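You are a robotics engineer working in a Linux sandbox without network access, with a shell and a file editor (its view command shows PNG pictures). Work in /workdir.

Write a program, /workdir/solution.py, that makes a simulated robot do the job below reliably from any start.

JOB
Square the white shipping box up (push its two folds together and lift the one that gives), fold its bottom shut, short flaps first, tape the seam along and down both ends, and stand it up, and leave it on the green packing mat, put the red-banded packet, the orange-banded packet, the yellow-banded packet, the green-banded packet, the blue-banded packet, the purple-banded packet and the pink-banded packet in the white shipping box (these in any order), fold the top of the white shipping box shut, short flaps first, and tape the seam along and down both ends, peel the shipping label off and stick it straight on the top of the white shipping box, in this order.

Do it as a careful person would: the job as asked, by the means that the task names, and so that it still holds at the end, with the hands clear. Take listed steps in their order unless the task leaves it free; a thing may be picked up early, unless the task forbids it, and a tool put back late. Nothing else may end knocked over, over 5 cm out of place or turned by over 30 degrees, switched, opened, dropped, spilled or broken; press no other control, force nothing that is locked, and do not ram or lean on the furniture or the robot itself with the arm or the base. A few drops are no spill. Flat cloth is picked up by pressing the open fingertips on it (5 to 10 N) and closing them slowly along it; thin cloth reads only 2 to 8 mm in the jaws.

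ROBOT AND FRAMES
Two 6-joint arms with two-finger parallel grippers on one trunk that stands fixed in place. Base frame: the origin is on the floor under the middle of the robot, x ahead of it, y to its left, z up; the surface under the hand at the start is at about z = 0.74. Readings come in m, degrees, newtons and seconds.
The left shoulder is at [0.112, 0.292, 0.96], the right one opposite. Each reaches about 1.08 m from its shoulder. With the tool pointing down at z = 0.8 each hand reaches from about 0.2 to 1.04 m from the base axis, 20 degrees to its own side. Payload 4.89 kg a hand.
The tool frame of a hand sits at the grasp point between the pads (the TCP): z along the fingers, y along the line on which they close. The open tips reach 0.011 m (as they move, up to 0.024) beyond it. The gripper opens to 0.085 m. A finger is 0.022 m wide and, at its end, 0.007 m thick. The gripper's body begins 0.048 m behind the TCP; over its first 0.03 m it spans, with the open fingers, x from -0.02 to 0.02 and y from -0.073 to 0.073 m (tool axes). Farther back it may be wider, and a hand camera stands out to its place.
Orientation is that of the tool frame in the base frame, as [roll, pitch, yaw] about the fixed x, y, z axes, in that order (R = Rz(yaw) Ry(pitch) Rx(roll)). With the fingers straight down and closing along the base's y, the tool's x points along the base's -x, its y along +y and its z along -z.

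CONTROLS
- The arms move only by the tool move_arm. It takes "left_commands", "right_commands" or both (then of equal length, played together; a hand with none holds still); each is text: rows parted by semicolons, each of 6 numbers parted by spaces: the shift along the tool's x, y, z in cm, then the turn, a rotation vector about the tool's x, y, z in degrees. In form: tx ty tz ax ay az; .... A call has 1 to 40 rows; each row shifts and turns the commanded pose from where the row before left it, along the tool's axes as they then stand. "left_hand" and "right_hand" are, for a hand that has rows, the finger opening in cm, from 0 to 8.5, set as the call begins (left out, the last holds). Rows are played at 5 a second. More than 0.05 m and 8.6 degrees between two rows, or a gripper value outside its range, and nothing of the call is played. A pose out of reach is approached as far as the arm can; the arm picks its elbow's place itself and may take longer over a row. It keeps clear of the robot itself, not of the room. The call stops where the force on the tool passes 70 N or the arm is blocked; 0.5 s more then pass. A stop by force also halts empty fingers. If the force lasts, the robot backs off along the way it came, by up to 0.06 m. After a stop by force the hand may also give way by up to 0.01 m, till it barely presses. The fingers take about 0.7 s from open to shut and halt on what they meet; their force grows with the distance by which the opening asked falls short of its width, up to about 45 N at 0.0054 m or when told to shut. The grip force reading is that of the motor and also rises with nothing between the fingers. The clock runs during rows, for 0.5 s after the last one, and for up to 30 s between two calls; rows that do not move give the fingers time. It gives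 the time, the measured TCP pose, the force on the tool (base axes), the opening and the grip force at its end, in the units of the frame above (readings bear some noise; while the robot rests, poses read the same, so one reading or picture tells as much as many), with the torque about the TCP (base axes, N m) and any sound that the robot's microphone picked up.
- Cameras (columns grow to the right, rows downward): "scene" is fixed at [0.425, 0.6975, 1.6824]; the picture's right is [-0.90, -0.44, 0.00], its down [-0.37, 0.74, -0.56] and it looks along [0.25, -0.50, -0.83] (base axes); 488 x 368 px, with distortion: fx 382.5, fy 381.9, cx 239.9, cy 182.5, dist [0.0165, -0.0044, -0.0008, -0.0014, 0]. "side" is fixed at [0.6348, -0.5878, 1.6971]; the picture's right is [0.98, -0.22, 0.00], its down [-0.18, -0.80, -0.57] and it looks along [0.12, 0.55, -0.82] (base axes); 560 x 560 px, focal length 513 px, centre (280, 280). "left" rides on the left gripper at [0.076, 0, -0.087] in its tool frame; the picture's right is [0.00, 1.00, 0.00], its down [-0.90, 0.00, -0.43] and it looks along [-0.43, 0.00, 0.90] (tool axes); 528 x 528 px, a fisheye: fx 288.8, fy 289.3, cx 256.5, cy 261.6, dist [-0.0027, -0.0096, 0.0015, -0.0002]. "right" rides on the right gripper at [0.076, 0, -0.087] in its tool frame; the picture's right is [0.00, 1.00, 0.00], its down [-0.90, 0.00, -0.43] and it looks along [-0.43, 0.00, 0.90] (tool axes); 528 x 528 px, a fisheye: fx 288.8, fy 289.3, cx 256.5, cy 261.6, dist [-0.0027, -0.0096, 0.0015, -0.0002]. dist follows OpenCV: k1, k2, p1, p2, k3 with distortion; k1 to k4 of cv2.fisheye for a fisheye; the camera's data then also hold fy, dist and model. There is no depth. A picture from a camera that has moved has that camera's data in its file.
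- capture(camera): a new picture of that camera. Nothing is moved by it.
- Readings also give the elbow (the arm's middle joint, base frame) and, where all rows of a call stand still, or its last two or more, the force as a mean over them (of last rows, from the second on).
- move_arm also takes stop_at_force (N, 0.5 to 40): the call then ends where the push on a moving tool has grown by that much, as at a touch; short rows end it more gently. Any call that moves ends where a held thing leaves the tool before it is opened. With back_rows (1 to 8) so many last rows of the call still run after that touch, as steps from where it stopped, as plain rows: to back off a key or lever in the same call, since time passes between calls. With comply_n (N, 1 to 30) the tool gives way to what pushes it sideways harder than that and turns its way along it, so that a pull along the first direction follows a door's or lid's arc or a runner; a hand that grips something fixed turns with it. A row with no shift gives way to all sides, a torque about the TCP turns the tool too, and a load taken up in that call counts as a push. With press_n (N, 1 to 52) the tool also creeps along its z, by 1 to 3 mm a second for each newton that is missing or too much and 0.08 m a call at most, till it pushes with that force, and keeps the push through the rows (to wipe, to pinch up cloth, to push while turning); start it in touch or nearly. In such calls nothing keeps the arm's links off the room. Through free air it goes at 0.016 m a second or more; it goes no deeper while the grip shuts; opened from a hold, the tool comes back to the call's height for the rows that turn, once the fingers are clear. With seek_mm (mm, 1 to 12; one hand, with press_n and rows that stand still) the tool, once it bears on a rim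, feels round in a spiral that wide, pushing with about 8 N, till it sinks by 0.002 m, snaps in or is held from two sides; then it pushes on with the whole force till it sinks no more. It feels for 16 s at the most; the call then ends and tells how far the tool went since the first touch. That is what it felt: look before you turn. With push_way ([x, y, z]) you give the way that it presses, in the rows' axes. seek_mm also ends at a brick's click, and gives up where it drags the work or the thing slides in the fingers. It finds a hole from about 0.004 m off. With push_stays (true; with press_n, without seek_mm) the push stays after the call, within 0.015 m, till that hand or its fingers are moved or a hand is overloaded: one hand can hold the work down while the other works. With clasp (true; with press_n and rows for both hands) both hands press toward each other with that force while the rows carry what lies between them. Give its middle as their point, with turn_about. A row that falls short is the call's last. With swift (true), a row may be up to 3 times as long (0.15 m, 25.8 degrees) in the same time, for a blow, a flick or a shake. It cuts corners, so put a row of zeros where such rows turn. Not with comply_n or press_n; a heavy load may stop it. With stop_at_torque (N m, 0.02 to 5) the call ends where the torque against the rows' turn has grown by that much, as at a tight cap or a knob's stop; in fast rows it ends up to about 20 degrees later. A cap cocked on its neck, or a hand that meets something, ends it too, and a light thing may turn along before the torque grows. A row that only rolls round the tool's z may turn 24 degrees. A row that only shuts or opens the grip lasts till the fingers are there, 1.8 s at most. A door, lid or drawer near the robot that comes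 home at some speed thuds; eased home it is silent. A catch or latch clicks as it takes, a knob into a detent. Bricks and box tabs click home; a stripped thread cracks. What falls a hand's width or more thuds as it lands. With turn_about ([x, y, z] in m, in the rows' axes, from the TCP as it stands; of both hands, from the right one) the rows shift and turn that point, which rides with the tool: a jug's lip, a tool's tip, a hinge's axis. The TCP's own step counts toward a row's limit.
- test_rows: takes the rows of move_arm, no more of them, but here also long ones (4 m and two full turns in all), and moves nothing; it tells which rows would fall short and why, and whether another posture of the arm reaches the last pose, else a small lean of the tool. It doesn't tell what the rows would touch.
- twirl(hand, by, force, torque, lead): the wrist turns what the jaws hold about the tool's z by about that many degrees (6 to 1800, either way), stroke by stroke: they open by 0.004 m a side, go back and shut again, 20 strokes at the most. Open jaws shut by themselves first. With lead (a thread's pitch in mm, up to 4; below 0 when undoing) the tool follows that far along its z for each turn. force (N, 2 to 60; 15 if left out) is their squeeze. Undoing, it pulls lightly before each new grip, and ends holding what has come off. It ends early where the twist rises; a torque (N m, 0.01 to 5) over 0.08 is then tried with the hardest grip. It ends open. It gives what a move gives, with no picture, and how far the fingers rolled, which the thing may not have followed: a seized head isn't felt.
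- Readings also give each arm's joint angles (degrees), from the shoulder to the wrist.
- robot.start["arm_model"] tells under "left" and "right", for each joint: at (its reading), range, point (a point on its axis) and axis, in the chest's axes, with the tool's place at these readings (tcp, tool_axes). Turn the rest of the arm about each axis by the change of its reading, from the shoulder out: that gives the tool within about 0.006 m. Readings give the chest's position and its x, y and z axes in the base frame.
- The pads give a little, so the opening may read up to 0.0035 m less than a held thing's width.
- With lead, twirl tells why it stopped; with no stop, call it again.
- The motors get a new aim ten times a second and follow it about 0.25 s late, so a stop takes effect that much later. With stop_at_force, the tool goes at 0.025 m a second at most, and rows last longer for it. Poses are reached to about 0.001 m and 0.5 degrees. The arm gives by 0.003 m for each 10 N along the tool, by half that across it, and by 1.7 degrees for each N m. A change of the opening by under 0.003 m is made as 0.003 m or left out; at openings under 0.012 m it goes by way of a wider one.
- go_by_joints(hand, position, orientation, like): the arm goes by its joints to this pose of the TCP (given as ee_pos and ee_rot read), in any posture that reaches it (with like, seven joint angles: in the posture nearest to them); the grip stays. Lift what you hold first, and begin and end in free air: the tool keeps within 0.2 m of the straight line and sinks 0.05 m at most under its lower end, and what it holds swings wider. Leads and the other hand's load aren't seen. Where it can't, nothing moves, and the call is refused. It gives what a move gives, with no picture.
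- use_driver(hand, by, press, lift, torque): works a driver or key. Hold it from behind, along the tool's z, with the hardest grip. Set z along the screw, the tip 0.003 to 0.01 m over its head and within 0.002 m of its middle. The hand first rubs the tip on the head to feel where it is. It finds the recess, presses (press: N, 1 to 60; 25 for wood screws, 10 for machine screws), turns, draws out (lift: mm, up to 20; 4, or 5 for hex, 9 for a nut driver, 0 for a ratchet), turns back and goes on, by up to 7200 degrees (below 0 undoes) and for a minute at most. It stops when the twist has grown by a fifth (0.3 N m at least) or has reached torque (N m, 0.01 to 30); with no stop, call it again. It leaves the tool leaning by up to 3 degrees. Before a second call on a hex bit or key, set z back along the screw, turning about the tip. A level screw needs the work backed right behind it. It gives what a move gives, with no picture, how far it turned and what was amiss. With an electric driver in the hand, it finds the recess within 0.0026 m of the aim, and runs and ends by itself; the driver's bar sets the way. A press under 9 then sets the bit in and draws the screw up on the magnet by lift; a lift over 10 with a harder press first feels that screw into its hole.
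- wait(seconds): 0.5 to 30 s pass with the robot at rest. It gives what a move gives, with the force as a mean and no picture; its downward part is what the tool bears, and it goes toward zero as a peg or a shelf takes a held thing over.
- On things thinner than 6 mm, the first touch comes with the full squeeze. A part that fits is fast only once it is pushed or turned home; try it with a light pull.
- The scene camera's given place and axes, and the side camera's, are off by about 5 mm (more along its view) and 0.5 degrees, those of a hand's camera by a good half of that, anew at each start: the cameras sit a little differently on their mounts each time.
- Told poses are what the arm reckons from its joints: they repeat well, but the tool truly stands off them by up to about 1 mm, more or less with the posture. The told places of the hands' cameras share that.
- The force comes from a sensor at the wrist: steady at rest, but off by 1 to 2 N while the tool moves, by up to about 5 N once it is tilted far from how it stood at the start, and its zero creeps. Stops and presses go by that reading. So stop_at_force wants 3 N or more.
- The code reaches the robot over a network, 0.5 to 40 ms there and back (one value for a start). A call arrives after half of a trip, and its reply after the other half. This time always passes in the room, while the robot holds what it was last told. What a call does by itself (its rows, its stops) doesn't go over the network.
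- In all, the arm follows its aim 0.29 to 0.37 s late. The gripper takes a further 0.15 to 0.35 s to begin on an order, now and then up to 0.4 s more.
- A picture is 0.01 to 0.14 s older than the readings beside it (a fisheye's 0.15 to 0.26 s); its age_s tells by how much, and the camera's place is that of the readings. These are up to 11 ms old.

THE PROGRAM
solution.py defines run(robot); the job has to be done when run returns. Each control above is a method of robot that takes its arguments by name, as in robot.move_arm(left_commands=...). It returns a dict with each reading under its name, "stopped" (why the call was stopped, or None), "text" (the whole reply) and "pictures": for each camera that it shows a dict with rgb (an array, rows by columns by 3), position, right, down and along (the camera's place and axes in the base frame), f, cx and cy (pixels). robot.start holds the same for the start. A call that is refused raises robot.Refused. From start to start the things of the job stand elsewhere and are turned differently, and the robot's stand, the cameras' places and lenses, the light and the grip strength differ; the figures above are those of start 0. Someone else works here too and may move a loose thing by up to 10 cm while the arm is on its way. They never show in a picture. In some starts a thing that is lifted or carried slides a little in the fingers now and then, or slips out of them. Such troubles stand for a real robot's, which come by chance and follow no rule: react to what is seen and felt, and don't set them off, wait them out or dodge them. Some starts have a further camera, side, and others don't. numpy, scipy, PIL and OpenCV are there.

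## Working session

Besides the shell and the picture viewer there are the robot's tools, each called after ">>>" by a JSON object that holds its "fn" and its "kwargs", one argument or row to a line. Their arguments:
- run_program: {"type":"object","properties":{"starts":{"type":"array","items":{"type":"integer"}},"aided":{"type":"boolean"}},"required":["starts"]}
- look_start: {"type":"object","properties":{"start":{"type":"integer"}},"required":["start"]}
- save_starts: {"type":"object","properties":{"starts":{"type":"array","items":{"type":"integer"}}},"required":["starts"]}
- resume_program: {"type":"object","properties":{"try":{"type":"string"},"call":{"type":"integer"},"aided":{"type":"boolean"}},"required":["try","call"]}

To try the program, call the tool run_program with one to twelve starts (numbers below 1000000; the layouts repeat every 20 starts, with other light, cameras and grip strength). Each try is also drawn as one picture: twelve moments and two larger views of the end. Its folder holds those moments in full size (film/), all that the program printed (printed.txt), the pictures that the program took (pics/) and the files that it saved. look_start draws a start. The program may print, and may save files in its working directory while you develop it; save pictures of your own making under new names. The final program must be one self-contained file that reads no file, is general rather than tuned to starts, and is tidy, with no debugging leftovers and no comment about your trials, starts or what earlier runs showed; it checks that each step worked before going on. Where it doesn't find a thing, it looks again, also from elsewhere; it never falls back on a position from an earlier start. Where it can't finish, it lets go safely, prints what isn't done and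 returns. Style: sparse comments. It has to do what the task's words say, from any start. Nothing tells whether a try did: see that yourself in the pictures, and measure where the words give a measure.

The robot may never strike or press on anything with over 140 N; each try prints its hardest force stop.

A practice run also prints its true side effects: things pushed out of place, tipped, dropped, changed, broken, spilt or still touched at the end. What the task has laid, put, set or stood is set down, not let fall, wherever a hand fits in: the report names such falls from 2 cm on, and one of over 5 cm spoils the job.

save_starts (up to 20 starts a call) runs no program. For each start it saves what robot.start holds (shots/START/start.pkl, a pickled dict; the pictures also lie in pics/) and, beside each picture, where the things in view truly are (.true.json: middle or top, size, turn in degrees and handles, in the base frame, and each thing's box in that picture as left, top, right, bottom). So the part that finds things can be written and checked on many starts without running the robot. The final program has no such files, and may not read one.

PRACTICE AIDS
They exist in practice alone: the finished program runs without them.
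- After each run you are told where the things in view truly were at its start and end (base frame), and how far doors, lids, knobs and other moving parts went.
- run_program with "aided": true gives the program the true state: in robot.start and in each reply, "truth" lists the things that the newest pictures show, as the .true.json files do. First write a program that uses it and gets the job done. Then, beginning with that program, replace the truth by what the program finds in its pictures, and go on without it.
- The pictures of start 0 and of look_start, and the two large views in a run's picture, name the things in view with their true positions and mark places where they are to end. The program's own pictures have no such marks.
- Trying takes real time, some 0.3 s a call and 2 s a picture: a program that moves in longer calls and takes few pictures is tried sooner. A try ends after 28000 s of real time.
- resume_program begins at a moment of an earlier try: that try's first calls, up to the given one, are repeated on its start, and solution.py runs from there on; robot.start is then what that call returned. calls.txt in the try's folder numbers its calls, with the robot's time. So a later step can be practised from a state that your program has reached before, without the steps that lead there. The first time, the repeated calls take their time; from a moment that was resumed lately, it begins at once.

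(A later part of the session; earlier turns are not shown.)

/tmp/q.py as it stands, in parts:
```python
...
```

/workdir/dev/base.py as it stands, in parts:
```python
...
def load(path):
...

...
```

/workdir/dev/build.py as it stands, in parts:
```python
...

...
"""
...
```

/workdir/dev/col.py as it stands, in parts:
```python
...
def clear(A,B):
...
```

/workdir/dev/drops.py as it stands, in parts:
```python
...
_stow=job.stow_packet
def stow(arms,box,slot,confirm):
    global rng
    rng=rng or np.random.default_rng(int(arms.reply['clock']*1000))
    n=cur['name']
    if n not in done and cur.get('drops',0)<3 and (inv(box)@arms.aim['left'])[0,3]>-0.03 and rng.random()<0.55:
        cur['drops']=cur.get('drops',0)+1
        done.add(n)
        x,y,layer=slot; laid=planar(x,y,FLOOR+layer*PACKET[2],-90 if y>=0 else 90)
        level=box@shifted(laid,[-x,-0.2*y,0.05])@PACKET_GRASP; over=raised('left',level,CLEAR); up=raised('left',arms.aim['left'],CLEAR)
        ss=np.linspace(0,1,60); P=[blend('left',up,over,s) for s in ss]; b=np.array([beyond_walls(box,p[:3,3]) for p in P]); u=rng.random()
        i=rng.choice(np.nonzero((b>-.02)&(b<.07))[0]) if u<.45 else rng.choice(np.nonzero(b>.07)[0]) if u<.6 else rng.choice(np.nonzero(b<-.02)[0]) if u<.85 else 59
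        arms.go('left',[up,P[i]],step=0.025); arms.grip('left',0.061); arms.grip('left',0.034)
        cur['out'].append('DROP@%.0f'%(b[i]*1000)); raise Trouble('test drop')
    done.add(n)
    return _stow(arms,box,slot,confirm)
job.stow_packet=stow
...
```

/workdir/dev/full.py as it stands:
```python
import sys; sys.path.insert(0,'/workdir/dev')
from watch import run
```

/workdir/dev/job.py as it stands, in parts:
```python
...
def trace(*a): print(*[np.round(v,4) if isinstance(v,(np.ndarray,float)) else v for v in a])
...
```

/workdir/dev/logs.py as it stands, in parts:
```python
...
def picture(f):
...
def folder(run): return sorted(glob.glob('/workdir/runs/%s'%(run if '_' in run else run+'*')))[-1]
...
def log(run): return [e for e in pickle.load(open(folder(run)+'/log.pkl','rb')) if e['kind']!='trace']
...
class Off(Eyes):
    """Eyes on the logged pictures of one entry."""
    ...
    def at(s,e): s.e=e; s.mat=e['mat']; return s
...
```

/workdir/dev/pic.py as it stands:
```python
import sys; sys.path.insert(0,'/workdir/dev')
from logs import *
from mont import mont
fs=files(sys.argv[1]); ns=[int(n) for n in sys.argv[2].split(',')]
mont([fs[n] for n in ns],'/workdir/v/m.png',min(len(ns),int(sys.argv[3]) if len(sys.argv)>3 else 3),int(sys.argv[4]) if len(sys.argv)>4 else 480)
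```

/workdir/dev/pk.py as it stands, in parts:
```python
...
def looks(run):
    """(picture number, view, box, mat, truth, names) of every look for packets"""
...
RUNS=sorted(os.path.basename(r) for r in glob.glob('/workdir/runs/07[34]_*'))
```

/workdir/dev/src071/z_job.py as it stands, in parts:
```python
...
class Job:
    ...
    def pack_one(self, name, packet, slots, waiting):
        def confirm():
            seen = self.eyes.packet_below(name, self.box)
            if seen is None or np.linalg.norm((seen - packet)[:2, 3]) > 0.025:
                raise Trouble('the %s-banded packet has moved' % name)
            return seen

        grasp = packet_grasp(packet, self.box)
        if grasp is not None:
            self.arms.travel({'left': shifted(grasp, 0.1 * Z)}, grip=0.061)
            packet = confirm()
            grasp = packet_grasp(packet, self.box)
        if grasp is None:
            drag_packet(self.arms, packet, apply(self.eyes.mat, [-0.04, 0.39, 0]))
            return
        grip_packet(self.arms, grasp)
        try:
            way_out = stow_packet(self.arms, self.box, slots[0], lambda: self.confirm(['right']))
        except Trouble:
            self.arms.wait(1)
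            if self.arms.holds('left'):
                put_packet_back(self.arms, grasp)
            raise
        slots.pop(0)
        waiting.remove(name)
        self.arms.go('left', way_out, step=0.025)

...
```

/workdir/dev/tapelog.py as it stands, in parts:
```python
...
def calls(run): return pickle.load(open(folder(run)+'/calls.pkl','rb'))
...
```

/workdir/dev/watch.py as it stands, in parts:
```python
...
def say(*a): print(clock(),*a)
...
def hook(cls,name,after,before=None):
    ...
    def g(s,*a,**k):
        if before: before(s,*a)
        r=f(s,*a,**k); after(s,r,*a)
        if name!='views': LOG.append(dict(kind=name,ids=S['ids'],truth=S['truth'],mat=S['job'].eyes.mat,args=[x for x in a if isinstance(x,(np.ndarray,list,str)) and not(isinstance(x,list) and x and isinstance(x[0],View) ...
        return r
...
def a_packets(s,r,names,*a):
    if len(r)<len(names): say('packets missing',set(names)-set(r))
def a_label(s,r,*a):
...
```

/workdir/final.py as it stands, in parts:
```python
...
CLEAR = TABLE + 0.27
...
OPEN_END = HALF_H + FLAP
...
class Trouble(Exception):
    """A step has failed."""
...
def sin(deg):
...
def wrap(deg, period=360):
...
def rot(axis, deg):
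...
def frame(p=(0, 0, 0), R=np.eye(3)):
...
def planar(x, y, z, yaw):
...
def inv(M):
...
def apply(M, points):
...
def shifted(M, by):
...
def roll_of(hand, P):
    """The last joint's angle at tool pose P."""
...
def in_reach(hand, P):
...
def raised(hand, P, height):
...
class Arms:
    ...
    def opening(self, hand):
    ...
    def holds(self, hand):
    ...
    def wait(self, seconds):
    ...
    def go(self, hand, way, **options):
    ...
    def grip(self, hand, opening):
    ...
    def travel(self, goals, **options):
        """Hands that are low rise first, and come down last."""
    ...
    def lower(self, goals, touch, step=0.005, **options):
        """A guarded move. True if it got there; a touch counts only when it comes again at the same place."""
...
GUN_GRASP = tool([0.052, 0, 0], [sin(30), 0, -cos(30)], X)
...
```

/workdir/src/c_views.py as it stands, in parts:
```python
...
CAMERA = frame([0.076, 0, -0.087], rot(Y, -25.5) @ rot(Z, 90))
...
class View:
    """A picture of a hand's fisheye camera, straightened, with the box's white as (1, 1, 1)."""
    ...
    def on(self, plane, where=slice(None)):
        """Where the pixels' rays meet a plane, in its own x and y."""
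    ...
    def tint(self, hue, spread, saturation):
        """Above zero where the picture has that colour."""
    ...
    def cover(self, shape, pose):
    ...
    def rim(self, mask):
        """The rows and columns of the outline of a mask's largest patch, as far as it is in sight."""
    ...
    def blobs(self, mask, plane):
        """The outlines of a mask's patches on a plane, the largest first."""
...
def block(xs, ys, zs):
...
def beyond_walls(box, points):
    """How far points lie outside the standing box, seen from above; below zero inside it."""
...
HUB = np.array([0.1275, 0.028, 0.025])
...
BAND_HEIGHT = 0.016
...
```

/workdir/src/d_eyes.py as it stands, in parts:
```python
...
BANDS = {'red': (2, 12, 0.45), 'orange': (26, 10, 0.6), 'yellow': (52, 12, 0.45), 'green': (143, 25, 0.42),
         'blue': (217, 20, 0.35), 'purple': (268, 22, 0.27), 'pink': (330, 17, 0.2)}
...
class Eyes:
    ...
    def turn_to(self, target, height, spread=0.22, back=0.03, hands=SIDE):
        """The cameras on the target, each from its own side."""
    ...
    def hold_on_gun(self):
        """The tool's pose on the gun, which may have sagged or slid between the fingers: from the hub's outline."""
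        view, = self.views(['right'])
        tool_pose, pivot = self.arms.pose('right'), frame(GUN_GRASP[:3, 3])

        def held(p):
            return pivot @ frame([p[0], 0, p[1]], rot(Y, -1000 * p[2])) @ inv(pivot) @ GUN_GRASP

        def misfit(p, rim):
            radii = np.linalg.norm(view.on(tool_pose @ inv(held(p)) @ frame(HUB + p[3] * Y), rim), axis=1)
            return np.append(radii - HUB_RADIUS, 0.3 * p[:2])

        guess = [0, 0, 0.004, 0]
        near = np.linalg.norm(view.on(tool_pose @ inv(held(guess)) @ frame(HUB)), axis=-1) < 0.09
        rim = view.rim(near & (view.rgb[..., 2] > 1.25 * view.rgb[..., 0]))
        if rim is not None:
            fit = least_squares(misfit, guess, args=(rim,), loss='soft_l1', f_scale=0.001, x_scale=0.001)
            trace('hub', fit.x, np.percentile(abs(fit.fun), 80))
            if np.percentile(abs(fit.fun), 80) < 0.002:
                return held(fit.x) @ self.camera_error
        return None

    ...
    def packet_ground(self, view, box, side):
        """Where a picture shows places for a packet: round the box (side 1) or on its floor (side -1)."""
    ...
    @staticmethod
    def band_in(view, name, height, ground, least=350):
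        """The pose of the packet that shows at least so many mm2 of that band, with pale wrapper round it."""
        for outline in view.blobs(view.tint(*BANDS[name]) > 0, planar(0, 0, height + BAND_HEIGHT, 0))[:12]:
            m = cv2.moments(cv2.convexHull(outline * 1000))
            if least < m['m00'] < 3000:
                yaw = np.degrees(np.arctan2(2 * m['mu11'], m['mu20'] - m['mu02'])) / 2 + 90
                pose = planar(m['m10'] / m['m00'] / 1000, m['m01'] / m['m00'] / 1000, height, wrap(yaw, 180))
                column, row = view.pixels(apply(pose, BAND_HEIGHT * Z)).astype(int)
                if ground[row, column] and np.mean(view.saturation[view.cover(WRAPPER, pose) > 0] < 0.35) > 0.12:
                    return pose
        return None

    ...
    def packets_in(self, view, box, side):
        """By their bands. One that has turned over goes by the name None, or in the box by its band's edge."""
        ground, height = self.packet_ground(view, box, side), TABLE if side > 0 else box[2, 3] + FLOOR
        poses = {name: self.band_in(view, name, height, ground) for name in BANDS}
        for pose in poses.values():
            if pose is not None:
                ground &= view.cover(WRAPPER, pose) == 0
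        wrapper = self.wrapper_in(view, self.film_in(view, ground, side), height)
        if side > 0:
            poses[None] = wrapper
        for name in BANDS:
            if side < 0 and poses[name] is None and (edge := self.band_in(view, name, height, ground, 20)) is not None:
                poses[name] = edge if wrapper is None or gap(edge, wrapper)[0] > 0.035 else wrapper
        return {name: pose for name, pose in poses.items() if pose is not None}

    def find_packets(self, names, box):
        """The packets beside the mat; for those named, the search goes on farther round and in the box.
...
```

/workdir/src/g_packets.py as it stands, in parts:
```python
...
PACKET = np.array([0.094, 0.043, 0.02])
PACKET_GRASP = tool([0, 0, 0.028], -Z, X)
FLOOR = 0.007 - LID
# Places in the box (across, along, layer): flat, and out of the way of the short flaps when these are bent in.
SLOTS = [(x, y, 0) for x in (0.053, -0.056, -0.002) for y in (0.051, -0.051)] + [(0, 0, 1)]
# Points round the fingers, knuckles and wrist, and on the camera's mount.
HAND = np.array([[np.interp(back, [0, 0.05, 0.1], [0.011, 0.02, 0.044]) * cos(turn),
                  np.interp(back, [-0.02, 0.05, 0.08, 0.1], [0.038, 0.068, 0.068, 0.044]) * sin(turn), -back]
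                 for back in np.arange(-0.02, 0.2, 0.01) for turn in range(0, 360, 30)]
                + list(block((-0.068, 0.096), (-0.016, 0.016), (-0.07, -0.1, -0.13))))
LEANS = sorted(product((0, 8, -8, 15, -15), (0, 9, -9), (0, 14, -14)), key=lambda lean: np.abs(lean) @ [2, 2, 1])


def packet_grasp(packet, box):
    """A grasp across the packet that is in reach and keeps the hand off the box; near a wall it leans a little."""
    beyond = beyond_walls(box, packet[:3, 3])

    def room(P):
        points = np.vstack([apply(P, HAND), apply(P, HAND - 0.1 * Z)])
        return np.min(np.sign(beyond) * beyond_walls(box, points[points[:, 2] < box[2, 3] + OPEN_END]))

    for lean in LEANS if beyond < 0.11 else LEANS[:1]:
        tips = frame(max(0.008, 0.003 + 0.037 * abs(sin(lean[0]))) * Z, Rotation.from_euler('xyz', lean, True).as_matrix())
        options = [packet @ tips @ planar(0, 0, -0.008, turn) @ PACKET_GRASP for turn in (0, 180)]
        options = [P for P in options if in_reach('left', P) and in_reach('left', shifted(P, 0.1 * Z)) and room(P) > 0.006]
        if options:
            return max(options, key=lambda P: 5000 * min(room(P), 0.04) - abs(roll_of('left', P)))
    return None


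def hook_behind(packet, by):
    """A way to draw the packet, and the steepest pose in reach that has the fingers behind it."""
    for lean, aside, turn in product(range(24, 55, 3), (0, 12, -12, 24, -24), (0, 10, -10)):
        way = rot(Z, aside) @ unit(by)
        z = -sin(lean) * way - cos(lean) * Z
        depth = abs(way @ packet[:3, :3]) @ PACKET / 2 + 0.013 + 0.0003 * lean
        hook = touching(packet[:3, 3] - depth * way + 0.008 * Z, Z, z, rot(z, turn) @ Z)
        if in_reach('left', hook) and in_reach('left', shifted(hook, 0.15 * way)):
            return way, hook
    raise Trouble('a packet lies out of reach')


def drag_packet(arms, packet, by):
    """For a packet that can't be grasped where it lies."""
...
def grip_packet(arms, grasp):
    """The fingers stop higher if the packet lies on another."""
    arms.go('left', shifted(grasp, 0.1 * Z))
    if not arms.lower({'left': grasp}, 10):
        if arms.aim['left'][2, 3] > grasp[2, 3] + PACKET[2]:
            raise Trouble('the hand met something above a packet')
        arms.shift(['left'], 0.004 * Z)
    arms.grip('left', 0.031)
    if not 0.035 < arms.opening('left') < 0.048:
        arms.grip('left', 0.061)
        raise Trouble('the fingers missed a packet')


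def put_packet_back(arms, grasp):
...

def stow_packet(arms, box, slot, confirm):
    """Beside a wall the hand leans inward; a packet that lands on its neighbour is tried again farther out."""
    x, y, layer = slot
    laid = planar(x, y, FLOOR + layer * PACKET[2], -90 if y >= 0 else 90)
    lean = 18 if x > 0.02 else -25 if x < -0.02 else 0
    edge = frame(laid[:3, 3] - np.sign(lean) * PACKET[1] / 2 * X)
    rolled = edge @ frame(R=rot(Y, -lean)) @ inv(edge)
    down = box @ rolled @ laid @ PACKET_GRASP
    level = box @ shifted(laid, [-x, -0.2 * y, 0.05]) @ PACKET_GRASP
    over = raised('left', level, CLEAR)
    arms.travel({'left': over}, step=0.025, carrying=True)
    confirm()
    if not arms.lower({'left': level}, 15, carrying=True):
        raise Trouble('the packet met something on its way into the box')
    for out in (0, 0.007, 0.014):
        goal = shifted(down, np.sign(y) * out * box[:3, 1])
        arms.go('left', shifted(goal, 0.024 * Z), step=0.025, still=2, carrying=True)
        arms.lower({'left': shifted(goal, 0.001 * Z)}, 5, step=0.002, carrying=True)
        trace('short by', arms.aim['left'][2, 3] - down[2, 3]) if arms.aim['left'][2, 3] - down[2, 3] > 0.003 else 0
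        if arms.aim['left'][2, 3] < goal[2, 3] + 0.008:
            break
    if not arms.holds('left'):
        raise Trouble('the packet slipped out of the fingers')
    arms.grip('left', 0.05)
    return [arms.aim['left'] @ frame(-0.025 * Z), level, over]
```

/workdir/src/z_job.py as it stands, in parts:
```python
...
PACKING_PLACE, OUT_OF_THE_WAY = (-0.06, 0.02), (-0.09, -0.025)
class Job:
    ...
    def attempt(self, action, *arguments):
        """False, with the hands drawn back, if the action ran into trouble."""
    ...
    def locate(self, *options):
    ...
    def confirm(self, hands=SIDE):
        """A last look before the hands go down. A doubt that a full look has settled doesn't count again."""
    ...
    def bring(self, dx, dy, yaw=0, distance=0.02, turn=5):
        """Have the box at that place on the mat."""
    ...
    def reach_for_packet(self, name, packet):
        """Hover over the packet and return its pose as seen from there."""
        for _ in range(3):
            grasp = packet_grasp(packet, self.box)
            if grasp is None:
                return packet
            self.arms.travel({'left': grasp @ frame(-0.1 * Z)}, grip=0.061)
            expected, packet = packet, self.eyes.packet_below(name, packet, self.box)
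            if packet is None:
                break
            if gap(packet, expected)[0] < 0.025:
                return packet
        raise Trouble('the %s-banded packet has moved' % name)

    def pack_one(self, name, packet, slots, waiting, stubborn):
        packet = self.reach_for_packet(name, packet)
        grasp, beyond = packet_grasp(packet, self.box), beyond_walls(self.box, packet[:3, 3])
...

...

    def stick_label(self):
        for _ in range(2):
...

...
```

```bash
cd /workdir && python3 - <<'E'
p='src/g_packets.py'; s=open(p).read()
s=s.replace("""SLOTS = [(x, y, 0) for x in (0.053, -0.056, -0.002) for y in (0.051, -0.051)] + [(0, 0, 1)]
""","""SLOTS = ([(x, y, 0) for x in (0.053, -0.056, -0.002) for y in (0.051, -0.051)]
         + [(x, 0, layer) for layer in (1, 2, 3) for x in (0, 0.05, -0.05)])
""")
s=s.replace("""LEANS = sorted(product((0, 8, -8, 15, -15), (0, 9, -9), (0, 14, -14)), key=lambda lean: np.abs(lean) @ [2, 2, 1])
""","""# Departures from the plain grasp, the slightest first: mm along the packet, and degrees about its axes.
DEPARTURES = sorted(product((0, 15, -15, 28, -28), (0, 8, -8, 15, -15), (0, 10, -10), (0, 14, -14)),
                    key=lambda departure: np.abs(departure) @ [0.5, 3, 2, 1])
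""")
a=s.index("def packet_grasp"); b=s.index("def hook_behind")
s=s[:a]+'''def packet_grasp(packet, box):
    """A grasp across the packet that is in reach and keeps the hand off the box."""
    beyond = beyond_walls(box, packet[:3, 3])

    def room(P):
        points = np.vstack([apply(P, HAND), apply(P, HAND) + 0.1 * Z])
        return np.min(np.sign(beyond) * beyond_walls(box, points[points[:, 2] < box[2, 3] + OPEN_END]))

    for along, *lean in DEPARTURES if beyond < 0.11 else DEPARTURES[:1]:
        tips = frame([along / 1000, 0, max(0.008, 0.003 + 0.037 * abs(sin(lean[0])))],
                     Rotation.from_euler('xyz', lean, degrees=True).as_matrix())
        options = [packet @ tips @ planar(0, 0, -0.008, turn) @ PACKET_GRASP for turn in (0, 180)]
        options = [P for P in options if room(P) > 0.005 and in_reach('left', P) and in_reach('left', shifted(P, 0.1 * Z))]
        if options:
            return max(options, key=lambda P: 5000 * min(room(P), 0.04) - abs(roll_of('left', P)))
    return None


'''+s[b:]
s=s.replace("arms.grip('left', 0.031)\n    if not 0.035 < arms.opening('left') < 0.048:","""arms.grip('left', 0.032)
    if arms.opening('left') < 0.036:
        arms.grip('left', 0.012)
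    if not 0.016 < arms.opening('left') < 0.051:""")
s=s.replace('"""The fingers stop higher if the packet lies on another."""','"""The fingers stop higher if the packet lies on another, and shut farther if it stands on its side."""')
a=s.index("def stow_packet")
s=s[:a]+'''def stow_packet(arms, box, slots, hold, confirm):
    """Use up the first of the slots that proves free, and return the way out. Beside a wall the hand leans inward;
    a packet that lands on its neighbour is first tried a little farther out."""
    def sinks_to(goal, layer):
        arms.lower({'left': shifted(goal, (0.024 + layer * PACKET[2]) * Z)}, 15, still=2, carrying=True)
        arms.lower({'left': shifted(goal, 0.001 * Z)}, 5, step=0.002, carrying=True)
        trace('short by', arms.aim['left'][2, 3] - goal[2, 3]) if arms.aim['left'][2, 3] - goal[2, 3] > 0.008 and not layer else 0
        return layer or arms.aim['left'][2, 3] < goal[2, 3] + 0.008

    for x, y, layer in slots:
        laid = planar(x, y, FLOOR, -90 if y >= 0 else 90)
        lean = 18 if x > 0.02 else -25 if x < -0.02 else 0
        edge = frame(laid[:3, 3] - np.sign(lean) * PACKET[1] / 2 * X)
        down = box @ edge @ frame(R=rot(Y, -lean)) @ inv(edge) @ laid @ hold
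        level = box @ shifted(laid, [-x, -0.2 * y, 0.05 + layer * PACKET[2]]) @ hold
        over = raised('left', level, CLEAR)
        arms.travel({'left': over}, step=0.025, carrying=True)
        confirm()
        if not arms.lower({'left': level}, 15, carrying=True):
            raise Trouble('the packet met something on its way into the box')
        if any(sinks_to(shifted(down, np.sign(y) * out * box[:3, 1]), layer) for out in (0, 0.007, 0.014)):
            if not arms.holds('left'):
                raise Trouble('the packet slipped out of the fingers')
            arms.grip('left', max(0.05, arms.opening('left') + 0.007))
            slots.remove((x, y, layer))
            return [arms.aim['left'] @ frame(-0.025 * Z), level, over]
        arms.go('left', [shifted(arms.aim['left'], 0.02 * Z), level], step=0.02, carrying=True)
    raise Trouble('there is no room left in the box')

'''
open(p,'w').write(s)

p='src/z_job.py'; s=open(p).read()
a=s.index("    def pack_one"); b=s.index("    def stick_label")
s=s[:a]+'''    def make_room(self, packet, lengthwise):
        """For a packet that can't be grasped: move the box away from it, or draw it into the open."""
        way = apply(self.eyes.mat, [-0.04, 0.39, 0]) - packet[:3, 3]
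        if beyond_walls(self.box, packet[:3, 3]) < 0.11 and self.packing_place != OUT_OF_THE_WAY:
            self.packing_place = OUT_OF_THE_WAY
        elif lengthwise:
            drag_packet(self.arms, packet, 0.09 * np.sign((way + 0.1 * X) @ packet[:3, 0]) * packet[:3, 0])
        else:
            drag_packet(self.arms, packet, way)

    def pack_one(self, name, packet, slots, waiting, stubborn):
        if not stubborn:
            packet = self.reach_for_packet(name, packet)
        grasp = packet_grasp(packet, self.box)
        if grasp is None or stubborn:
            if beyond_walls(self.box, packet[:3, 3]) < 0:
                return waiting.discard(name)
            return self.make_room(packet, lengthwise=grasp is not None)
        grip_packet(self.arms, grasp)
        hold = PACKET_GRASP @ frame(-apply(inv(grasp), packet[:3, 3])[0] * X)
        try:
            way_out = stow_packet(self.arms, self.box, slots, hold, lambda: self.confirm(['right']))
        except Trouble:
            self.arms.wait(1)
            if self.arms.holds('left'):
                put_packet_back(self.arms, grasp)
            raise
        waiting.discard(name)
        return self.arms.go('left', way_out, step=0.025)

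    def pack(self):
        """A packet that has slipped into the box is laid in its place first; one that gives trouble waits for the others."""
        def rank(name):
            return beyond_walls(self.box, packets[name][:3, 3]) > 0, tries[name], packets[name][0, 3]

        slots, waiting, packets, tries = list(SLOTS), set(BANDS), {}, dict.fromkeys(BANDS, 0)
        while True:
            self.bring(*self.packing_place, 0, 0.03, 8)
            self.eyes.turn_to(self.box[:3, 3] + 0.08 * Z, 0.34, 0.34, hands=['right'])
            packets = packets or self.eyes.find_packets(waiting, self.box)
            if not packets and not waiting:
                return
            name = min(packets, key=rank, default=None)
            if name is None or tries[name] == 8:
                raise Trouble('not in the box: the packets banded ' + ', '.join(sorted(waiting | set(packets))))
            tries[name] += 1
            if not self.attempt(self.pack_one, name, packets.pop(name), slots, waiting, tries[name] in (4, 6)):
                packets = {}
            if not packets:
                self.locate()

'''+s[b:]
s=s.replace("self.arms.travel({'left': grasp @ frame(-0.1 * Z)}, grip=0.061)","self.arms.travel({'left': shifted(grasp, 0.1 * Z)}, grip=0.061)")
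open(p,'w').write(s)
p='src/d_eyes.py'; s=open(p).read()
s=s.replace("""        for outline in view.blobs(view.tint(*BANDS[name]) > 0, planar(0, 0, height + BAND_HEIGHT, 0))[:12]:
            m = cv2.moments(cv2.convexHull(outline * 1000))
            if least < m['m00'] < 3000:""","""        hue, spread, saturation = BANDS[name]
        tinted = view.tint(hue, spread, min(saturation, 0.3) if edge else saturation) > 0
        for outline in view.blobs(tinted, planar(0, 0, height + BAND_HEIGHT, 0)):
            m = cv2.moments(cv2.convexHull(outline * 1000))
            if (25 if edge else 350) < m['m00'] < 3000:""")
s=s.replace("def band_in(view, name, height, ground, least=350):","def band_in(view, name, height, ground, edge=False):").replace("height, ground, 20))","height, ground, True))")
s=s.replace("that shows at least so many mm2 of that band, with","that shows that band, or just an edge of it, with")
open(p,'w').write(s)
E
python3 dev/pktest.py 2>&1 | grep -E "FALSE|NEVER|^-?1 |looks|bands|Error" | grep -v "pack 0 None" | awk '{k=$1 $2 $5 $6 $7; if(!(k in s)) print; s[k]=1}'; time python3 /tmp/q.py | grep -c None
```

```text
1025 looks, time [0.64 0.8 ]
FALSE 410 93 find 6 orange orange 43 [245. 239.]
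1 383 [[3.2, 2.3, 2.1], [9.2, 5.9, 12.0], [32.3, 17.7, 72.6]]
-1 0 0
307 red [-100, 200] 160 NEVER
307 purple [-50, 250] 160 NEVER
308 purple [-50, 200] 169 NEVER
313 blue [50, 0] 110 NEVER
313 blue [50, 0] 90 NEVER
318 blue [0, 0] 171 NEVER
318 blue [-50, 0] 177 NEVER
318 blue [-50, 0] 160 NEVER
400 yellow [200, 100] 160 NEVER
402 orange [-50, 50] 160 NEVER
404 purple [-50, 0] 160 NEVER
406 green [0, 50] 141 NEVER
409 purple [0, 50] 162 NEVER
410 yellow [-50, 50] 160 NEVER
411 purple [-50, -50] 160 NEVER
412 purple [-50, 50] 143 NEVER
412 purple [-50, 50] 155 NEVER
412 purple [-50, 50] 157 NEVER
414 orange [-50, 50] 170 NEVER
417 purple [-50, 100] 180 NEVER
6
real	0m2.827s
user	0m2.912s
sys	0m0.080s
```

```bash
cd /workdir && cat > /tmp/q2.py <<'E'
import sys; sys.path.insert(0,'/workdir/dev')
from pk import *
for run,n,name in [('074_start404',77,'purple'),('074_start404',103,'purple'),('074_start412',117,'purple'),('073_start318',142,'blue'),('074_start417',74,'purple'),('074_start410',79,'yellow'),('073_start300',114,'red')]:
    l=[l for l in looks(run) if l['n']==n][0]; v=l['view'](); t=l['truth'][name]; e=l['eyes']; e.mat=l['mat']
    m=v.cover([block((-.015,.015),(-.032,.032),(-.01,.01))],planar(*t['centre'],t['yaw']))>0
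    h,sp,_=BANDS[name]; k=m&(abs(wrap(v.hue-h))<sp+8); g=e.packet_ground(v,l['box'],-1)
    print(run,n,name,[int((k&(v.saturation>s)).sum()) for s in(.15,.2,.25,.3)],'val',v.value[k&(v.saturation>.2)].round(2)[:5],'hue',v.hue[k&(v.saturation>.2)].round()[:6],'elsewhere',[int((g&~m&(abs(wrap(v.hue-h))<sp)&(v.saturation>s)).sum()) for s in(.15,.2,.25,.3)])
E
python3 /tmp/q2.py
```

```text
074_start404 77 purple [41, 30, 17, 14] val [0.35 0.36 0.41 0.4  0.39] hue [268. 264. 264. 280. 276. 272.] elsewhere [0, 0, 0, 0]
074_start404 103 purple [296, 275, 258, 238] val [0.49 0.49 0.5  0.49 0.5 ] hue [275. 274. 272. 273. 274. 274.] elsewhere [0, 0, 0, 0]
074_start412 117 purple [37, 19, 18, 16] val [0.22 0.22 0.22 0.22 0.22] hue [276. 278. 273. 274. 271. 272.] elsewhere [0, 0, 0, 0]
073_start318 142 blue [20, 12, 8, 4] val [0.24 0.21 0.26 0.2  0.21] hue [218. 217. 225. 220. 218. 223.] elsewhere [0, 0, 0, 0]
074_start417 74 purple [52, 41, 35, 26] val [0.49 0.45 0.44 0.49 0.48] hue [267. 268. 269. 266. 267. 267.] elsewhere [0, 0, 0, 0]
074_start410 79 yellow [104, 75, 66, 63] val [0.5  0.51 0.51 0.5  0.49] hue [41. 43. 42. 42. 43. 43.] elsewhere [0, 0, 0, 0]
073_start300 114 red [63, 40, 32, 26] val [0.34 0.36 0.41 0.32 0.33] hue [5. 4. 3. 7. 6. 4.] elsewhere [0, 0, 0, 0]
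```

```bash
cd /workdir && sed -i 's/min(saturation, 0.3) if edge/max(saturation \/ 2, 0.16) if edge/' src/d_eyes.py && python3 dev/pktest.py 2>&1 | grep -E "FALSE|NEVER|^-?1 |looks|bands|Error" | grep -v "pack 0 None" | awk '{k=$1 $2 $5 $6 $7; if(!(k in s)) print; s[k]=1}'
python3 - <<'E'
p='/workdir/dev/drops.py'; s=open(p).read()
s=s.replace("def stow(arms,box,slot,confirm):","def stow(arms,box,slots,hold,confirm):").replace("x,y,layer=slot;","x,y,layer=slots[0];").replace("_stow(arms,box,slot,confirm)","_stow(arms,box,slots,hold,confirm)")
s=s.replace("cur.get('drops',0)<3","cur.get('drops',0)<2").replace("rng.random()<0.55","rng.random()<0.45")
open(p,'w').write(s)
p='/workdir/dev/watch.py'; s=open(p).read()
s=s.replace("if len(r)<len(names): say(","if set(names)-set(r): say(").replace("isinstance(x,(np.ndarray,list,str))","isinstance(x,(np.ndarray,list,str,set))").replace("result=r))","result=dict(r) if isinstance(r,dict) else r))")
open(p,'w').write(s)
E
cat > /tmp/q3.py <<'E'
import sys,pickle; sys.path.insert(0,'/workdir/dev')
from logs import *
C=pickle.load(open(folder('074_start412')+'/calls.pkl','rb'))
for c in C:
    if 110<=c['n']<=142: print(c['n'],c['name'][:4],[w for w in c['where'] if w not in('g','attempt','f','move','go','<lambda>','tape','run')][-3:],np.round(c['right_ee_pos'],3),np.round(c['right_wrist_force']),round(c['right_gripper_width'],4),round(c['right_grip_force']),(c['stopped'] or '')[:40])
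E
python3 /tmp/q3.py; cat src/f_tape.py
```

```text
1025 looks, time [0.62 0.76]
FALSE 410 93 find 6 orange orange 43 [245. 239.]
1 383 [[3.2, 2.3, 2.1], [9.2, 5.9, 12.0], [32.3, 17.7, 72.6]]
-1 0 0
307 red [-100, 200] 160 NEVER
307 purple [-50, 250] 160 NEVER
308 purple [-50, 200] 169 NEVER
313 blue [50, 0] 90 NEVER
318 blue [0, 0] 171 NEVER
318 blue [-50, 0] 177 NEVER
400 yellow [200, 100] 160 NEVER
402 orange [-50, 50] 160 NEVER
406 green [0, 50] 141 NEVER
410 yellow [-50, 50] 160 NEVER
411 purple [-50, -50] 160 NEVER
412 purple [-50, 50] 157 NEVER
414 orange [-50, 50] 170 NEVER
417 purple [-50, 100] 180 NEVER
111 move ['reach_for_gun', 'travel', 'fly'] [ 0.681 -0.28   1.1  ] [-1.  1. -1.] 0.0853 0 
112 move ['take_gun', 'reach_for_gun', 'fly'] [ 0.724 -0.28   0.889] [-0.  1.  1.] 0.0853 0 
114 move ['att', 'take_gun', 'grip_gun'] [ 0.717 -0.277  0.844] [-1.  0.  0.] 0.0465 0 
115 move ['take_gun', 'grip_gun', 'lower'] [ 0.717 -0.277  0.769] [-0.  1.  0.] 0.0465 0 
116 move ['take_gun', 'grip_gun', 'shift'] [ 0.731 -0.277  0.769] [-2.  1.  0.] 0.0465 0 
117 move ['take_gun', 'grip_gun', 'grip'] [ 0.731 -0.277  0.771] [ 1. -0.  2.] 0.022 30 
119 move ['take_gun', 'lift', 'lift_gun'] [ 0.68  -0.277  1.1  ] [-2.  1. -4.] 0.022 31 
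120 move ['att', 'tape_seam', 'fly'] [ 0.9   -0.181  1.105] [ 1. -1. -1.] 0.022 31 
121 move ['tape_seam', 'travel', 'fly'] [ 0.899 -0.181  1.106] [ 1. -1. -2.] 0.022 31 
123 move ['tape_seam', 'hold_down', 'fly'] [ 0.899 -0.181  1.106] [ 2. -1. -2.] 0.022 31 
124 move ['att', 'tape_seam', 'hold_down'] [ 0.899 -0.181  1.106] [ 2. -1. -2.] 0.022 30 
125 move ['hold_down', 'press', 'shift'] [ 0.899 -0.181  1.106] [ 2. -1. -2.] 0.022 31 
126 move ['hold_down', 'press', 'shift'] [ 0.899 -0.181  1.106] [ 2. -1. -2.] 0.022 31 
129 move ['att', 'tape_seam', 'steer'] [ 0.921 -0.212  0.973] [ 2. -2. -2.] 0.022 30 
130 move ['tape_seam', 'land', 'shift'] [ 0.914 -0.206  0.973] [ 2. -1. -2.] 0.022 30 
131 move ['land', 'press', 'shift'] [ 0.911 -0.204  0.974] [ 5. -4. -2.] 0.022 31 
132 move ['land', 'press', 'shift'] [ 0.91  -0.203  0.975] [ 7. -6. -2.] 0.022 30 
133 move ['land', 'press', 'shift'] [ 0.909 -0.203  0.975] [ 7. -7. -1.] 0.022 31 
134 move ['tape_seam', 'roll', 'shift'] [ 0.908 -0.202  0.995] [ 6. -5. -4.] 0.022 31 
135 move ['roll', 'press', 'shift'] [ 0.908 -0.202  0.996] [ 9. -7. -2.] 0.022 31 
136 move ['roll', 'press', 'shift'] [ 0.908 -0.202  0.996] [ 8. -6. -2.] 0.022 31 
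137 move ['tape_seam', 'roll', 'shift'] [ 0.908 -0.202  1.016] [ 8. -5. -4.] 0.022 31 
139 move ['att', 'tape_seam', 'steer'] [ 0.916 -0.211  1.037] [-0. -0. -2.] 0.022 31 stopped in row 37 (right hand): the arm 
140 move ['att', 'back_off'] [ 0.904 -0.218  1.081] [-1.  0. -2.] 0.022 31 stopped in row 5 (left hand): the held t
141 move ['att', 'back_off'] [ 0.904 -0.218  1.163] [ 0. -1. -1.] 0.022 31 
142 move ['rest', 'travel', 'fly'] [ 0.904 -0.218  1.163] [-0. -1. -2.] 0.022 31 
# ---------------------------------------------------------------- taping

ROLLER_PUSH = 7
GUN_GRASP = tool([0.052, 0, 0], [sin(30), 0, -cos(30)], X)


def gun_grasp(gun, about=GUN_GRASP[:3, 3]):
    """The grasp on the lying gun, turned by the few degrees that keep the last joint off its stop."""
    for turn in (0, 2, -2, *range(4, 20, 2)):
        pose = gun @ frame(about, rot(Z, turn)) @ frame(-about) @ GUN_GRASP
        if all(in_reach('right', shifted(pose, up * Z)) for up in (0, 0.06, 0.12)):
            return pose
    raise Trouble('the tape gun is out of reach')


def gun_carry_pose(grasp):
    p = np.array([min(grasp[0, 3], 0.68), grasp[1, 3], 1.1])
    z = unit([1, 0, -1])
    return tool(p, z, rot(z, 0.9 * roll_of('right', grasp)) @ -wrist('right', p, z)[1])


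def reach_for_gun(arms, gun):
    grasp = gun_grasp(gun)
    arms.travel({'left': arms.rest_pose('left'), 'right': gun_carry_pose(grasp)})
    arms.fly({'right': shifted(grasp, 0.12 * Z)}, grip=0.085)


def grip_gun(arms, gun):
    """The fingers move up against the roll, near the gun's centre of weight. False if there is no room for the hand."""
    behind = shifted(gun_grasp(gun), -0.01 * gun[:3, 0])
    arms.go('right', shifted(behind, 0.075 * Z), grip=0.046, still=2)
    if not arms.lower({'right': behind}, 15):
        arms.go('right', shifted(behind, 0.075 * Z))
        return False
    arms.shift(['right'], 0.014 * gun[:3, 0], step=0.004, still=2)
    arms.grip('right', 0)
    if not 0.016 < arms.opening('right') < 0.027:
        arms.grip('right', 0.046)
        raise Trouble('the fingers missed the handle of the tape gun')
    return True


def slide_gun(arms, gun, goal):
    """By the end of its handle, over the table."""
    tail = frame(-0.093 * X)
    if grip_gun(arms, gun @ tail):
        arms.go('right', gun_grasp(goal @ tail), step=0.004, turn=2, touch=25)
        arms.grip('right', 0.046)


def lift_gun(arms, gun):
    grasp = gun_grasp(gun)
    arms.go('right', [shifted(grasp, 0.12 * Z), gun_carry_pose(grasp)], step=0.025, carrying=True)


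def put_gun_back(arms, gun):
    grasp = gun_grasp(gun, ROLL * X)
    arms.fly({'right': [gun_carry_pose(grasp), shifted(grasp, 0.12 * Z), shifted(grasp, 0.07 * Z)]}, step=0.03, carrying=True)
    arms.lower({'right': shifted(grasp, -0.003 * Z)}, 9, step=0.003, carrying=True)
    arms.grip('right', 0.046)
    behind = shifted(grasp, -0.01 * gun[:3, 0])
    arms.go('right', [shifted(behind, 0.006 * Z), shifted(behind, 0.12 * Z), gun_carry_pose(grasp)])


def hold_down(arms, over, onto, grip, force):
    arms.fly({'left': over}, grip=grip)
    idle = arms.force('left')
    arms.go('left', onto, step=0.008, still=3)
    arms.press('left', -Z, force, 0.0004, idle, 0.02)


def tape_seam(arms, box, hold_on_gun, confirm):
    """One strip, up the right end, along the seam and down the left end."""
    held = GUN_GRASP

    def measure():
        nonlocal held
        held = hold_on_gun()
        if held is None:
            raise Trouble('the tape gun does not sit in the hand as it should')

    def gun(y, z, lean, x=0.0):
        R = rot(X, -lean) @ np.c_[-Z, -Y, -X]
        return box @ frame(np.array([x, y, z]) - R @ ROLLER, R) @ held

    def across(y, height):
        return box @ fingertips([0, y, height + 0.0055], [0, -sin(30), -cos(30)], Y, 0.085)

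    def beside(height):
        z = box[:3, :3] @ unit([-0.75, -0.6, -1])
        return touching(apply(box, [0.071, 0.085, height]), Z, z, -X)

    def land(into, give):
        into, idle = box[:3, :3] @ into, arms.force('right')
        arms.shift(['right'], 0.008 * into, step=0.003, still=3, carrying=True)
        arms.press('right', into, ROLLER_PUSH, give, idle, 0.03, widest)
        return into, ROLLER_PUSH, give, idle

    def roll(push, *strokes):
        arms.press('right', *push, 0.012, widest)
        for stroke in strokes:
            arms.shift(['right'], box[:3, :3] @ stroke, step=0.006, still=3, carrying=True)
            arms.press('right', *push, 0.012, widest)

    def steer(poses):
        arms.go('right', [gun(*pose) for pose in poses], step=0.008, turn=5, still=3, carrying=True)

    def up_to_wall(lean):
        return [(-wall - 0.016, 0.02, lean), (-wall - 0.009, 0.004, lean)]

    def round_corner(lean):
        return [(0.124, top + 0.007, 22), (0.124, top + 0.009, lean), (wall + 0.004, top + 0.005, lean),
                (wall + 0.011, top - 0.004, lean)]

    def flattest(way, leans):
        """The flatter the gun meets a wall, the less it pries at the fingers."""
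        for lean in leans:
            poses = [gun(*pose) for pose in way(lean) + [(way(lean)[-1][0], 0.002, lean)]]
            if arms.can_reach('right', poses) and in_reach('right', poses[-1]):
                return lean
        raise Trouble('an end of the box is out of reach of the tape gun')

    wall, top = HALF_L + ROLLER_RADIUS, LID + ROLLER_RADIUS
    widest = arms.opening('right') + 0.0015
    arms.fly({'right': gun(-wall - 0.03, 0.08, -25)}, step=0.03, carrying=True)
    arms.travel({'left': across(0.1, 0.19)}, grip=0.085)
    confirm()
    hold_down(arms, across(0.1, 0.12), across(0.1, LID - 0.006), 0.085, 26)
    measure()
    lean = flattest(up_to_wall, (-50, -46, -42, -38))
    steer(up_to_wall(lean))
    roll(land(Y, 0.001), 0.021 * Z, 0.021 * Z)
    measure()
    steer([(-wall - 0.006, 0.047, lean), (-wall - 0.006, 0.06, -35), (-wall - 0.001, top + 0.005, -15),
           (-HALF_L, top + 0.008, 8), (-0.119, top + 0.007, 22)])
    push = land(-Z, 0.0005)
    roll(push, 0.027 * Y, 0.028 * Y)
    arms.go('left', [across(0.1, LID + 0.01), across(0.12, 0.11)], step=0.012)
    hold_down(arms, [beside(0.12), beside(0.07)], beside(LID - 0.003), 0, 24)
    roll(push, *[0.038 * Y] * 5)
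    measure()
    lean = flattest(round_corner, (66, 62, 58, 54, 50))
    steer(round_corner(lean))
    if not arms.lower({'right': gun(wall + 0.011, 0.044, lean)}, 5, still=3, carrying=True):
        raise Trouble('the roller caught on the edge of the box')
    roll(land(-Y, 0.001), -0.021 * Z, -0.021 * Z)
    steer([(wall + 0.01, 0.002, lean), (wall + 0.016, 0.002, 45)])
    arms.go('right', [gun(wall + 0.04, 0.04, 42), gun(wall + 0.01, 0.12, 38, -0.01),
                      gun(0.05, 0.14, 30, -0.04), gun(-0.14, 0.14, 0, -0.02)], step=0.03, carrying=True)
    arms.go('left', [beside(LID + 0.01), shifted(beside(0.13), 0.08 * Y)], step=0.015)
```

```bash
cd /workdir && cat > /tmp/q3.py <<'E'
import sys,pickle; sys.path.insert(0,'/workdir/dev')
from logs import *
import job
run='074_start412'
C=pickle.load(open(folder(run)+'/calls.pkl','rb'))
o=Off(run)
class A:
    def pose(s,h): return frame(s.c['right_ee_pos'],Rotation.from_euler('xyz',s.c['right_ee_rot'],degrees=True).as_matrix())
o.arms=A()
for e in log(run):
    if e['kind']=='hold_on_gun':
        n=e['ids'][0][0]; call=int(o.fs[n].split('/')[-1].split('_')[0]); o.arms.c=[c for c in C if c['n']<=call][-1]
        print(n,call,end=' '); o.at(e).hold_on_gun()
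E
python3 /tmp/q3.py; python3 dev/pic.py 074_start412 34,36,37 3 480; grep -h -o "sag[-0-9]*" runs/0[67]*/printed.txt | sort | uniq -c | sort -k1 -n -r | awk '{printf "%s:%s ",$2,$1}'
```

```text
34 147 36 157 37 169 hub [-0.0153 -0.0007 -0.0567  0.0431] 0.0001
44 199 46 209 47 219 48 250 sag0:29 sag-0:27 sag1:6 sag4:3 sag3:2 sag-1:2 sag9:1 sag7:1 sag5:1 sag24:1 sag21:1 sag2:1 sag14:1 sag-66:1 
```

View /workdir/v/m.png

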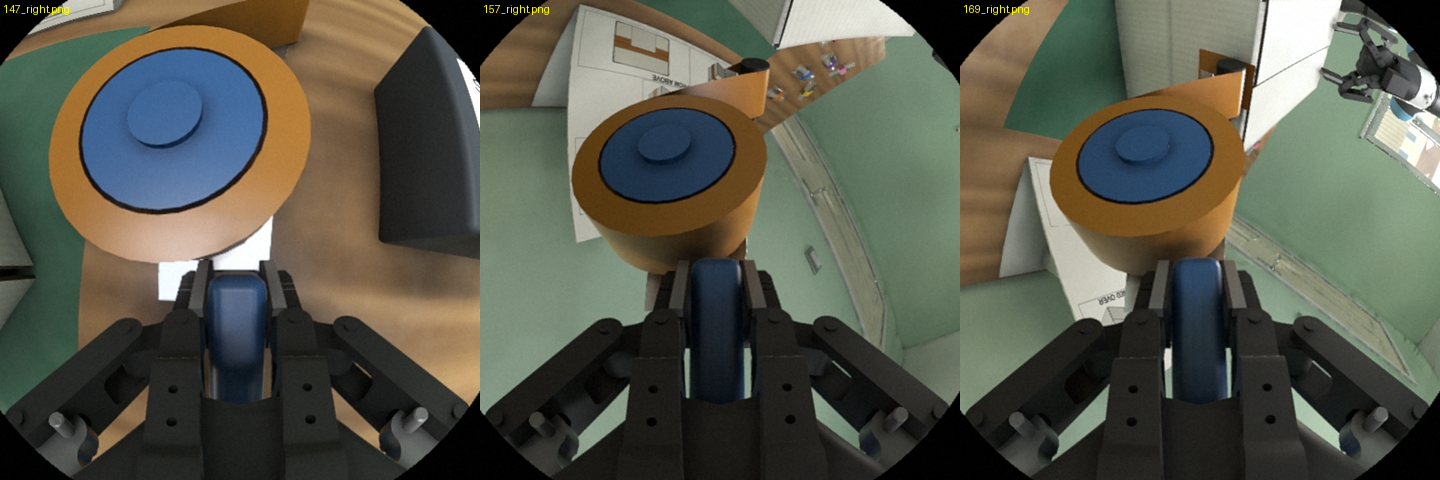

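```bash
cd /workdir && python3 - <<'E'
p='src/d_eyes.py'; s=open(p).read()
s=s.replace("""            fit = least_squares(misfit, guess, args=(rim,), loss='soft_l1', f_scale=0.001, x_scale=0.001)
""","""            fit = least_squares(misfit, guess, args=(rim,), loss='soft_l1', f_scale=0.001, x_scale=0.001,
                                bounds=([-0.03, -0.02, -0.015, -0.008], [0.03, 0.02, 0.05, 0.008]))
""")
open(p,'w').write(s)
E
cat > /tmp/q3.py <<'E'
import sys,pickle; sys.path.insert(0,'/workdir/dev')
from pk import *
import job
T=[]; job.trace=lambda *a: T.append(a)
class A:
    def pose(s,h): return frame(s.c['right_ee_pos'],Rotation.from_euler('xyz',s.c['right_ee_rot'],degrees=True).as_matrix())
XS=[]
for run in RUNS:
    C=pickle.load(open(folder(run)+'/calls.pkl','rb')); o=Off(run); o.arms=A()
    old=[e['a'][1] for e in pickle.load(open(folder(run)+'/log.pkl','rb')) if e['kind']=='trace' and e['a'][0]=='hub']
    for e,x0 in zip([e for e in log(run) if e['kind']=='hold_on_gun'],old):
        eye=np.array(picture(o.fs[e['ids'][0][0]])['position'])
        def dist(c):
            o.arms.c=c; return np.linalg.norm(apply(o.arms.pose('right'),CAMERA[:3,3])-eye)
        o.arms.c=min([c for c in C if c['right_gripper_width']<.03],key=dist); T.clear(); r=o.at(e).hold_on_gun()
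        x=T[0][1]; XS.append(x)
        if r is None or abs(x-x0).max()>.0008: print(run,e['ids'],x0,x,T[0][2])
XS=np.array(XS); print(len(XS),XS.min(0),XS.max(0))
E
python3 /tmp/q3.py
```

```text
073_start303 [(37, 'right', 0.022)] [ 0.0019 -0.0055  0.0006 -0.0019] [ 0.0019 -0.0063  0.0008 -0.0032] 0.0002036656790339292
073_start307 [(36, 'right', 0.022)] [ 0.0044 -0.0022  0.0003 -0.0011] [ 0.0045 -0.002   0.0004 -0.0019] 0.00017887347077465837
074_start404 [(33, 'right', 0.0229)] [ 0.0067 -0.0019  0.0027  0.0011] [ 0.0062 -0.002   0.0028 -0.0002] 0.0002001045705872146
074_start412 [(37, 'right', 0.022)] [-0.0017 -0.0004 -0.0664 -0.0269] [-0.0045  0.0027 -0.015   0.008 ] 0.01818385233723747
99 [-0.0045 -0.0098 -0.015  -0.0048] [0.0067 0.0037 0.0235 0.008 ]
```

```bash
cd /workdir && cat > /tmp/q4.py <<'E'
import sys,pickle; sys.path.insert(0,'/workdir/dev')
from logs import *
run='074_start412'; o=Off(run)
for n in (36,37):
    v=View(picture(o.fs[n]),o.white['right'],0.022); tp=frame(v.eye,v.axes)@inv(CAMERA)
    near=np.linalg.norm(v.on(tp@inv(GUN_GRASP)@frame(HUB)),axis=-1)<0.09
    m=near&(v.rgb[...,2]>1.25*v.rgb[...,0])&v.seen
    k,lab,st,_=cv2.connectedComponentsWithStats(np.uint8(m))
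    print(n,[(int(st[i,4]),v.rgb[lab==i].mean(0).round(2)) for i in range(1,k) if st[i,4]>500])
E
python3 /tmp/q4.py; python3 - <<'E'
p='/workdir/src/d_eyes.py'; s=open(p).read()
s=s.replace("rim = view.rim(near & (view.rgb[..., 2] > 1.25 * view.rgb[..., 0]))","red, green, blue = cv2.split(view.rgb)\n        rim = view.rim(near & (blue > 1.25 * red) & (blue > green))")
open(p,'w').write(s)
E
python3 /tmp/q3.py
```

```text
36 [(11807, array([0.17, 0.27, 0.4 ], dtype=float32))]
37 [(16577, array([0.28, 0.43, 0.35], dtype=float32)), (11762, array([0.21, 0.35, 0.53], dtype=float32))]
073_start303 [(37, 'right', 0.022)] [ 0.0019 -0.0055  0.0006 -0.0019] [ 0.0019 -0.0063  0.0008 -0.0032] 0.0002036656790339292
073_start307 [(36, 'right', 0.022)] [ 0.0044 -0.0022  0.0003 -0.0011] [ 0.0045 -0.002   0.0004 -0.0019] 0.00017887347077465837
074_start404 [(33, 'right', 0.0229)] [ 0.0067 -0.0019  0.0027  0.0011] [ 0.0062 -0.002   0.0028 -0.0002] 0.0002001045705872146
074_start412 [(37, 'right', 0.022)] [-0.0017 -0.0004 -0.0664 -0.0269] [-0.001   0.004   0.0236 -0.001 ] 0.00016883597611662833
99 [-0.0014 -0.0098 -0.0005 -0.0048] [0.0067 0.004  0.0236 0.0045]
```

```bash
cd /workdir
python3 dev/build.py && python3 -m pyflakes final.py 2>&1 | head; sed 's/from watch import run/from drops import run/' dev/full.py > solution.py; python3 -c "
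import sys; sys.path.insert(0,'dev'); import drops"; wc -l final.py
```

```text
1447 lines; longest 130
python3.13: No module named pyflakes
1452 final.py
```

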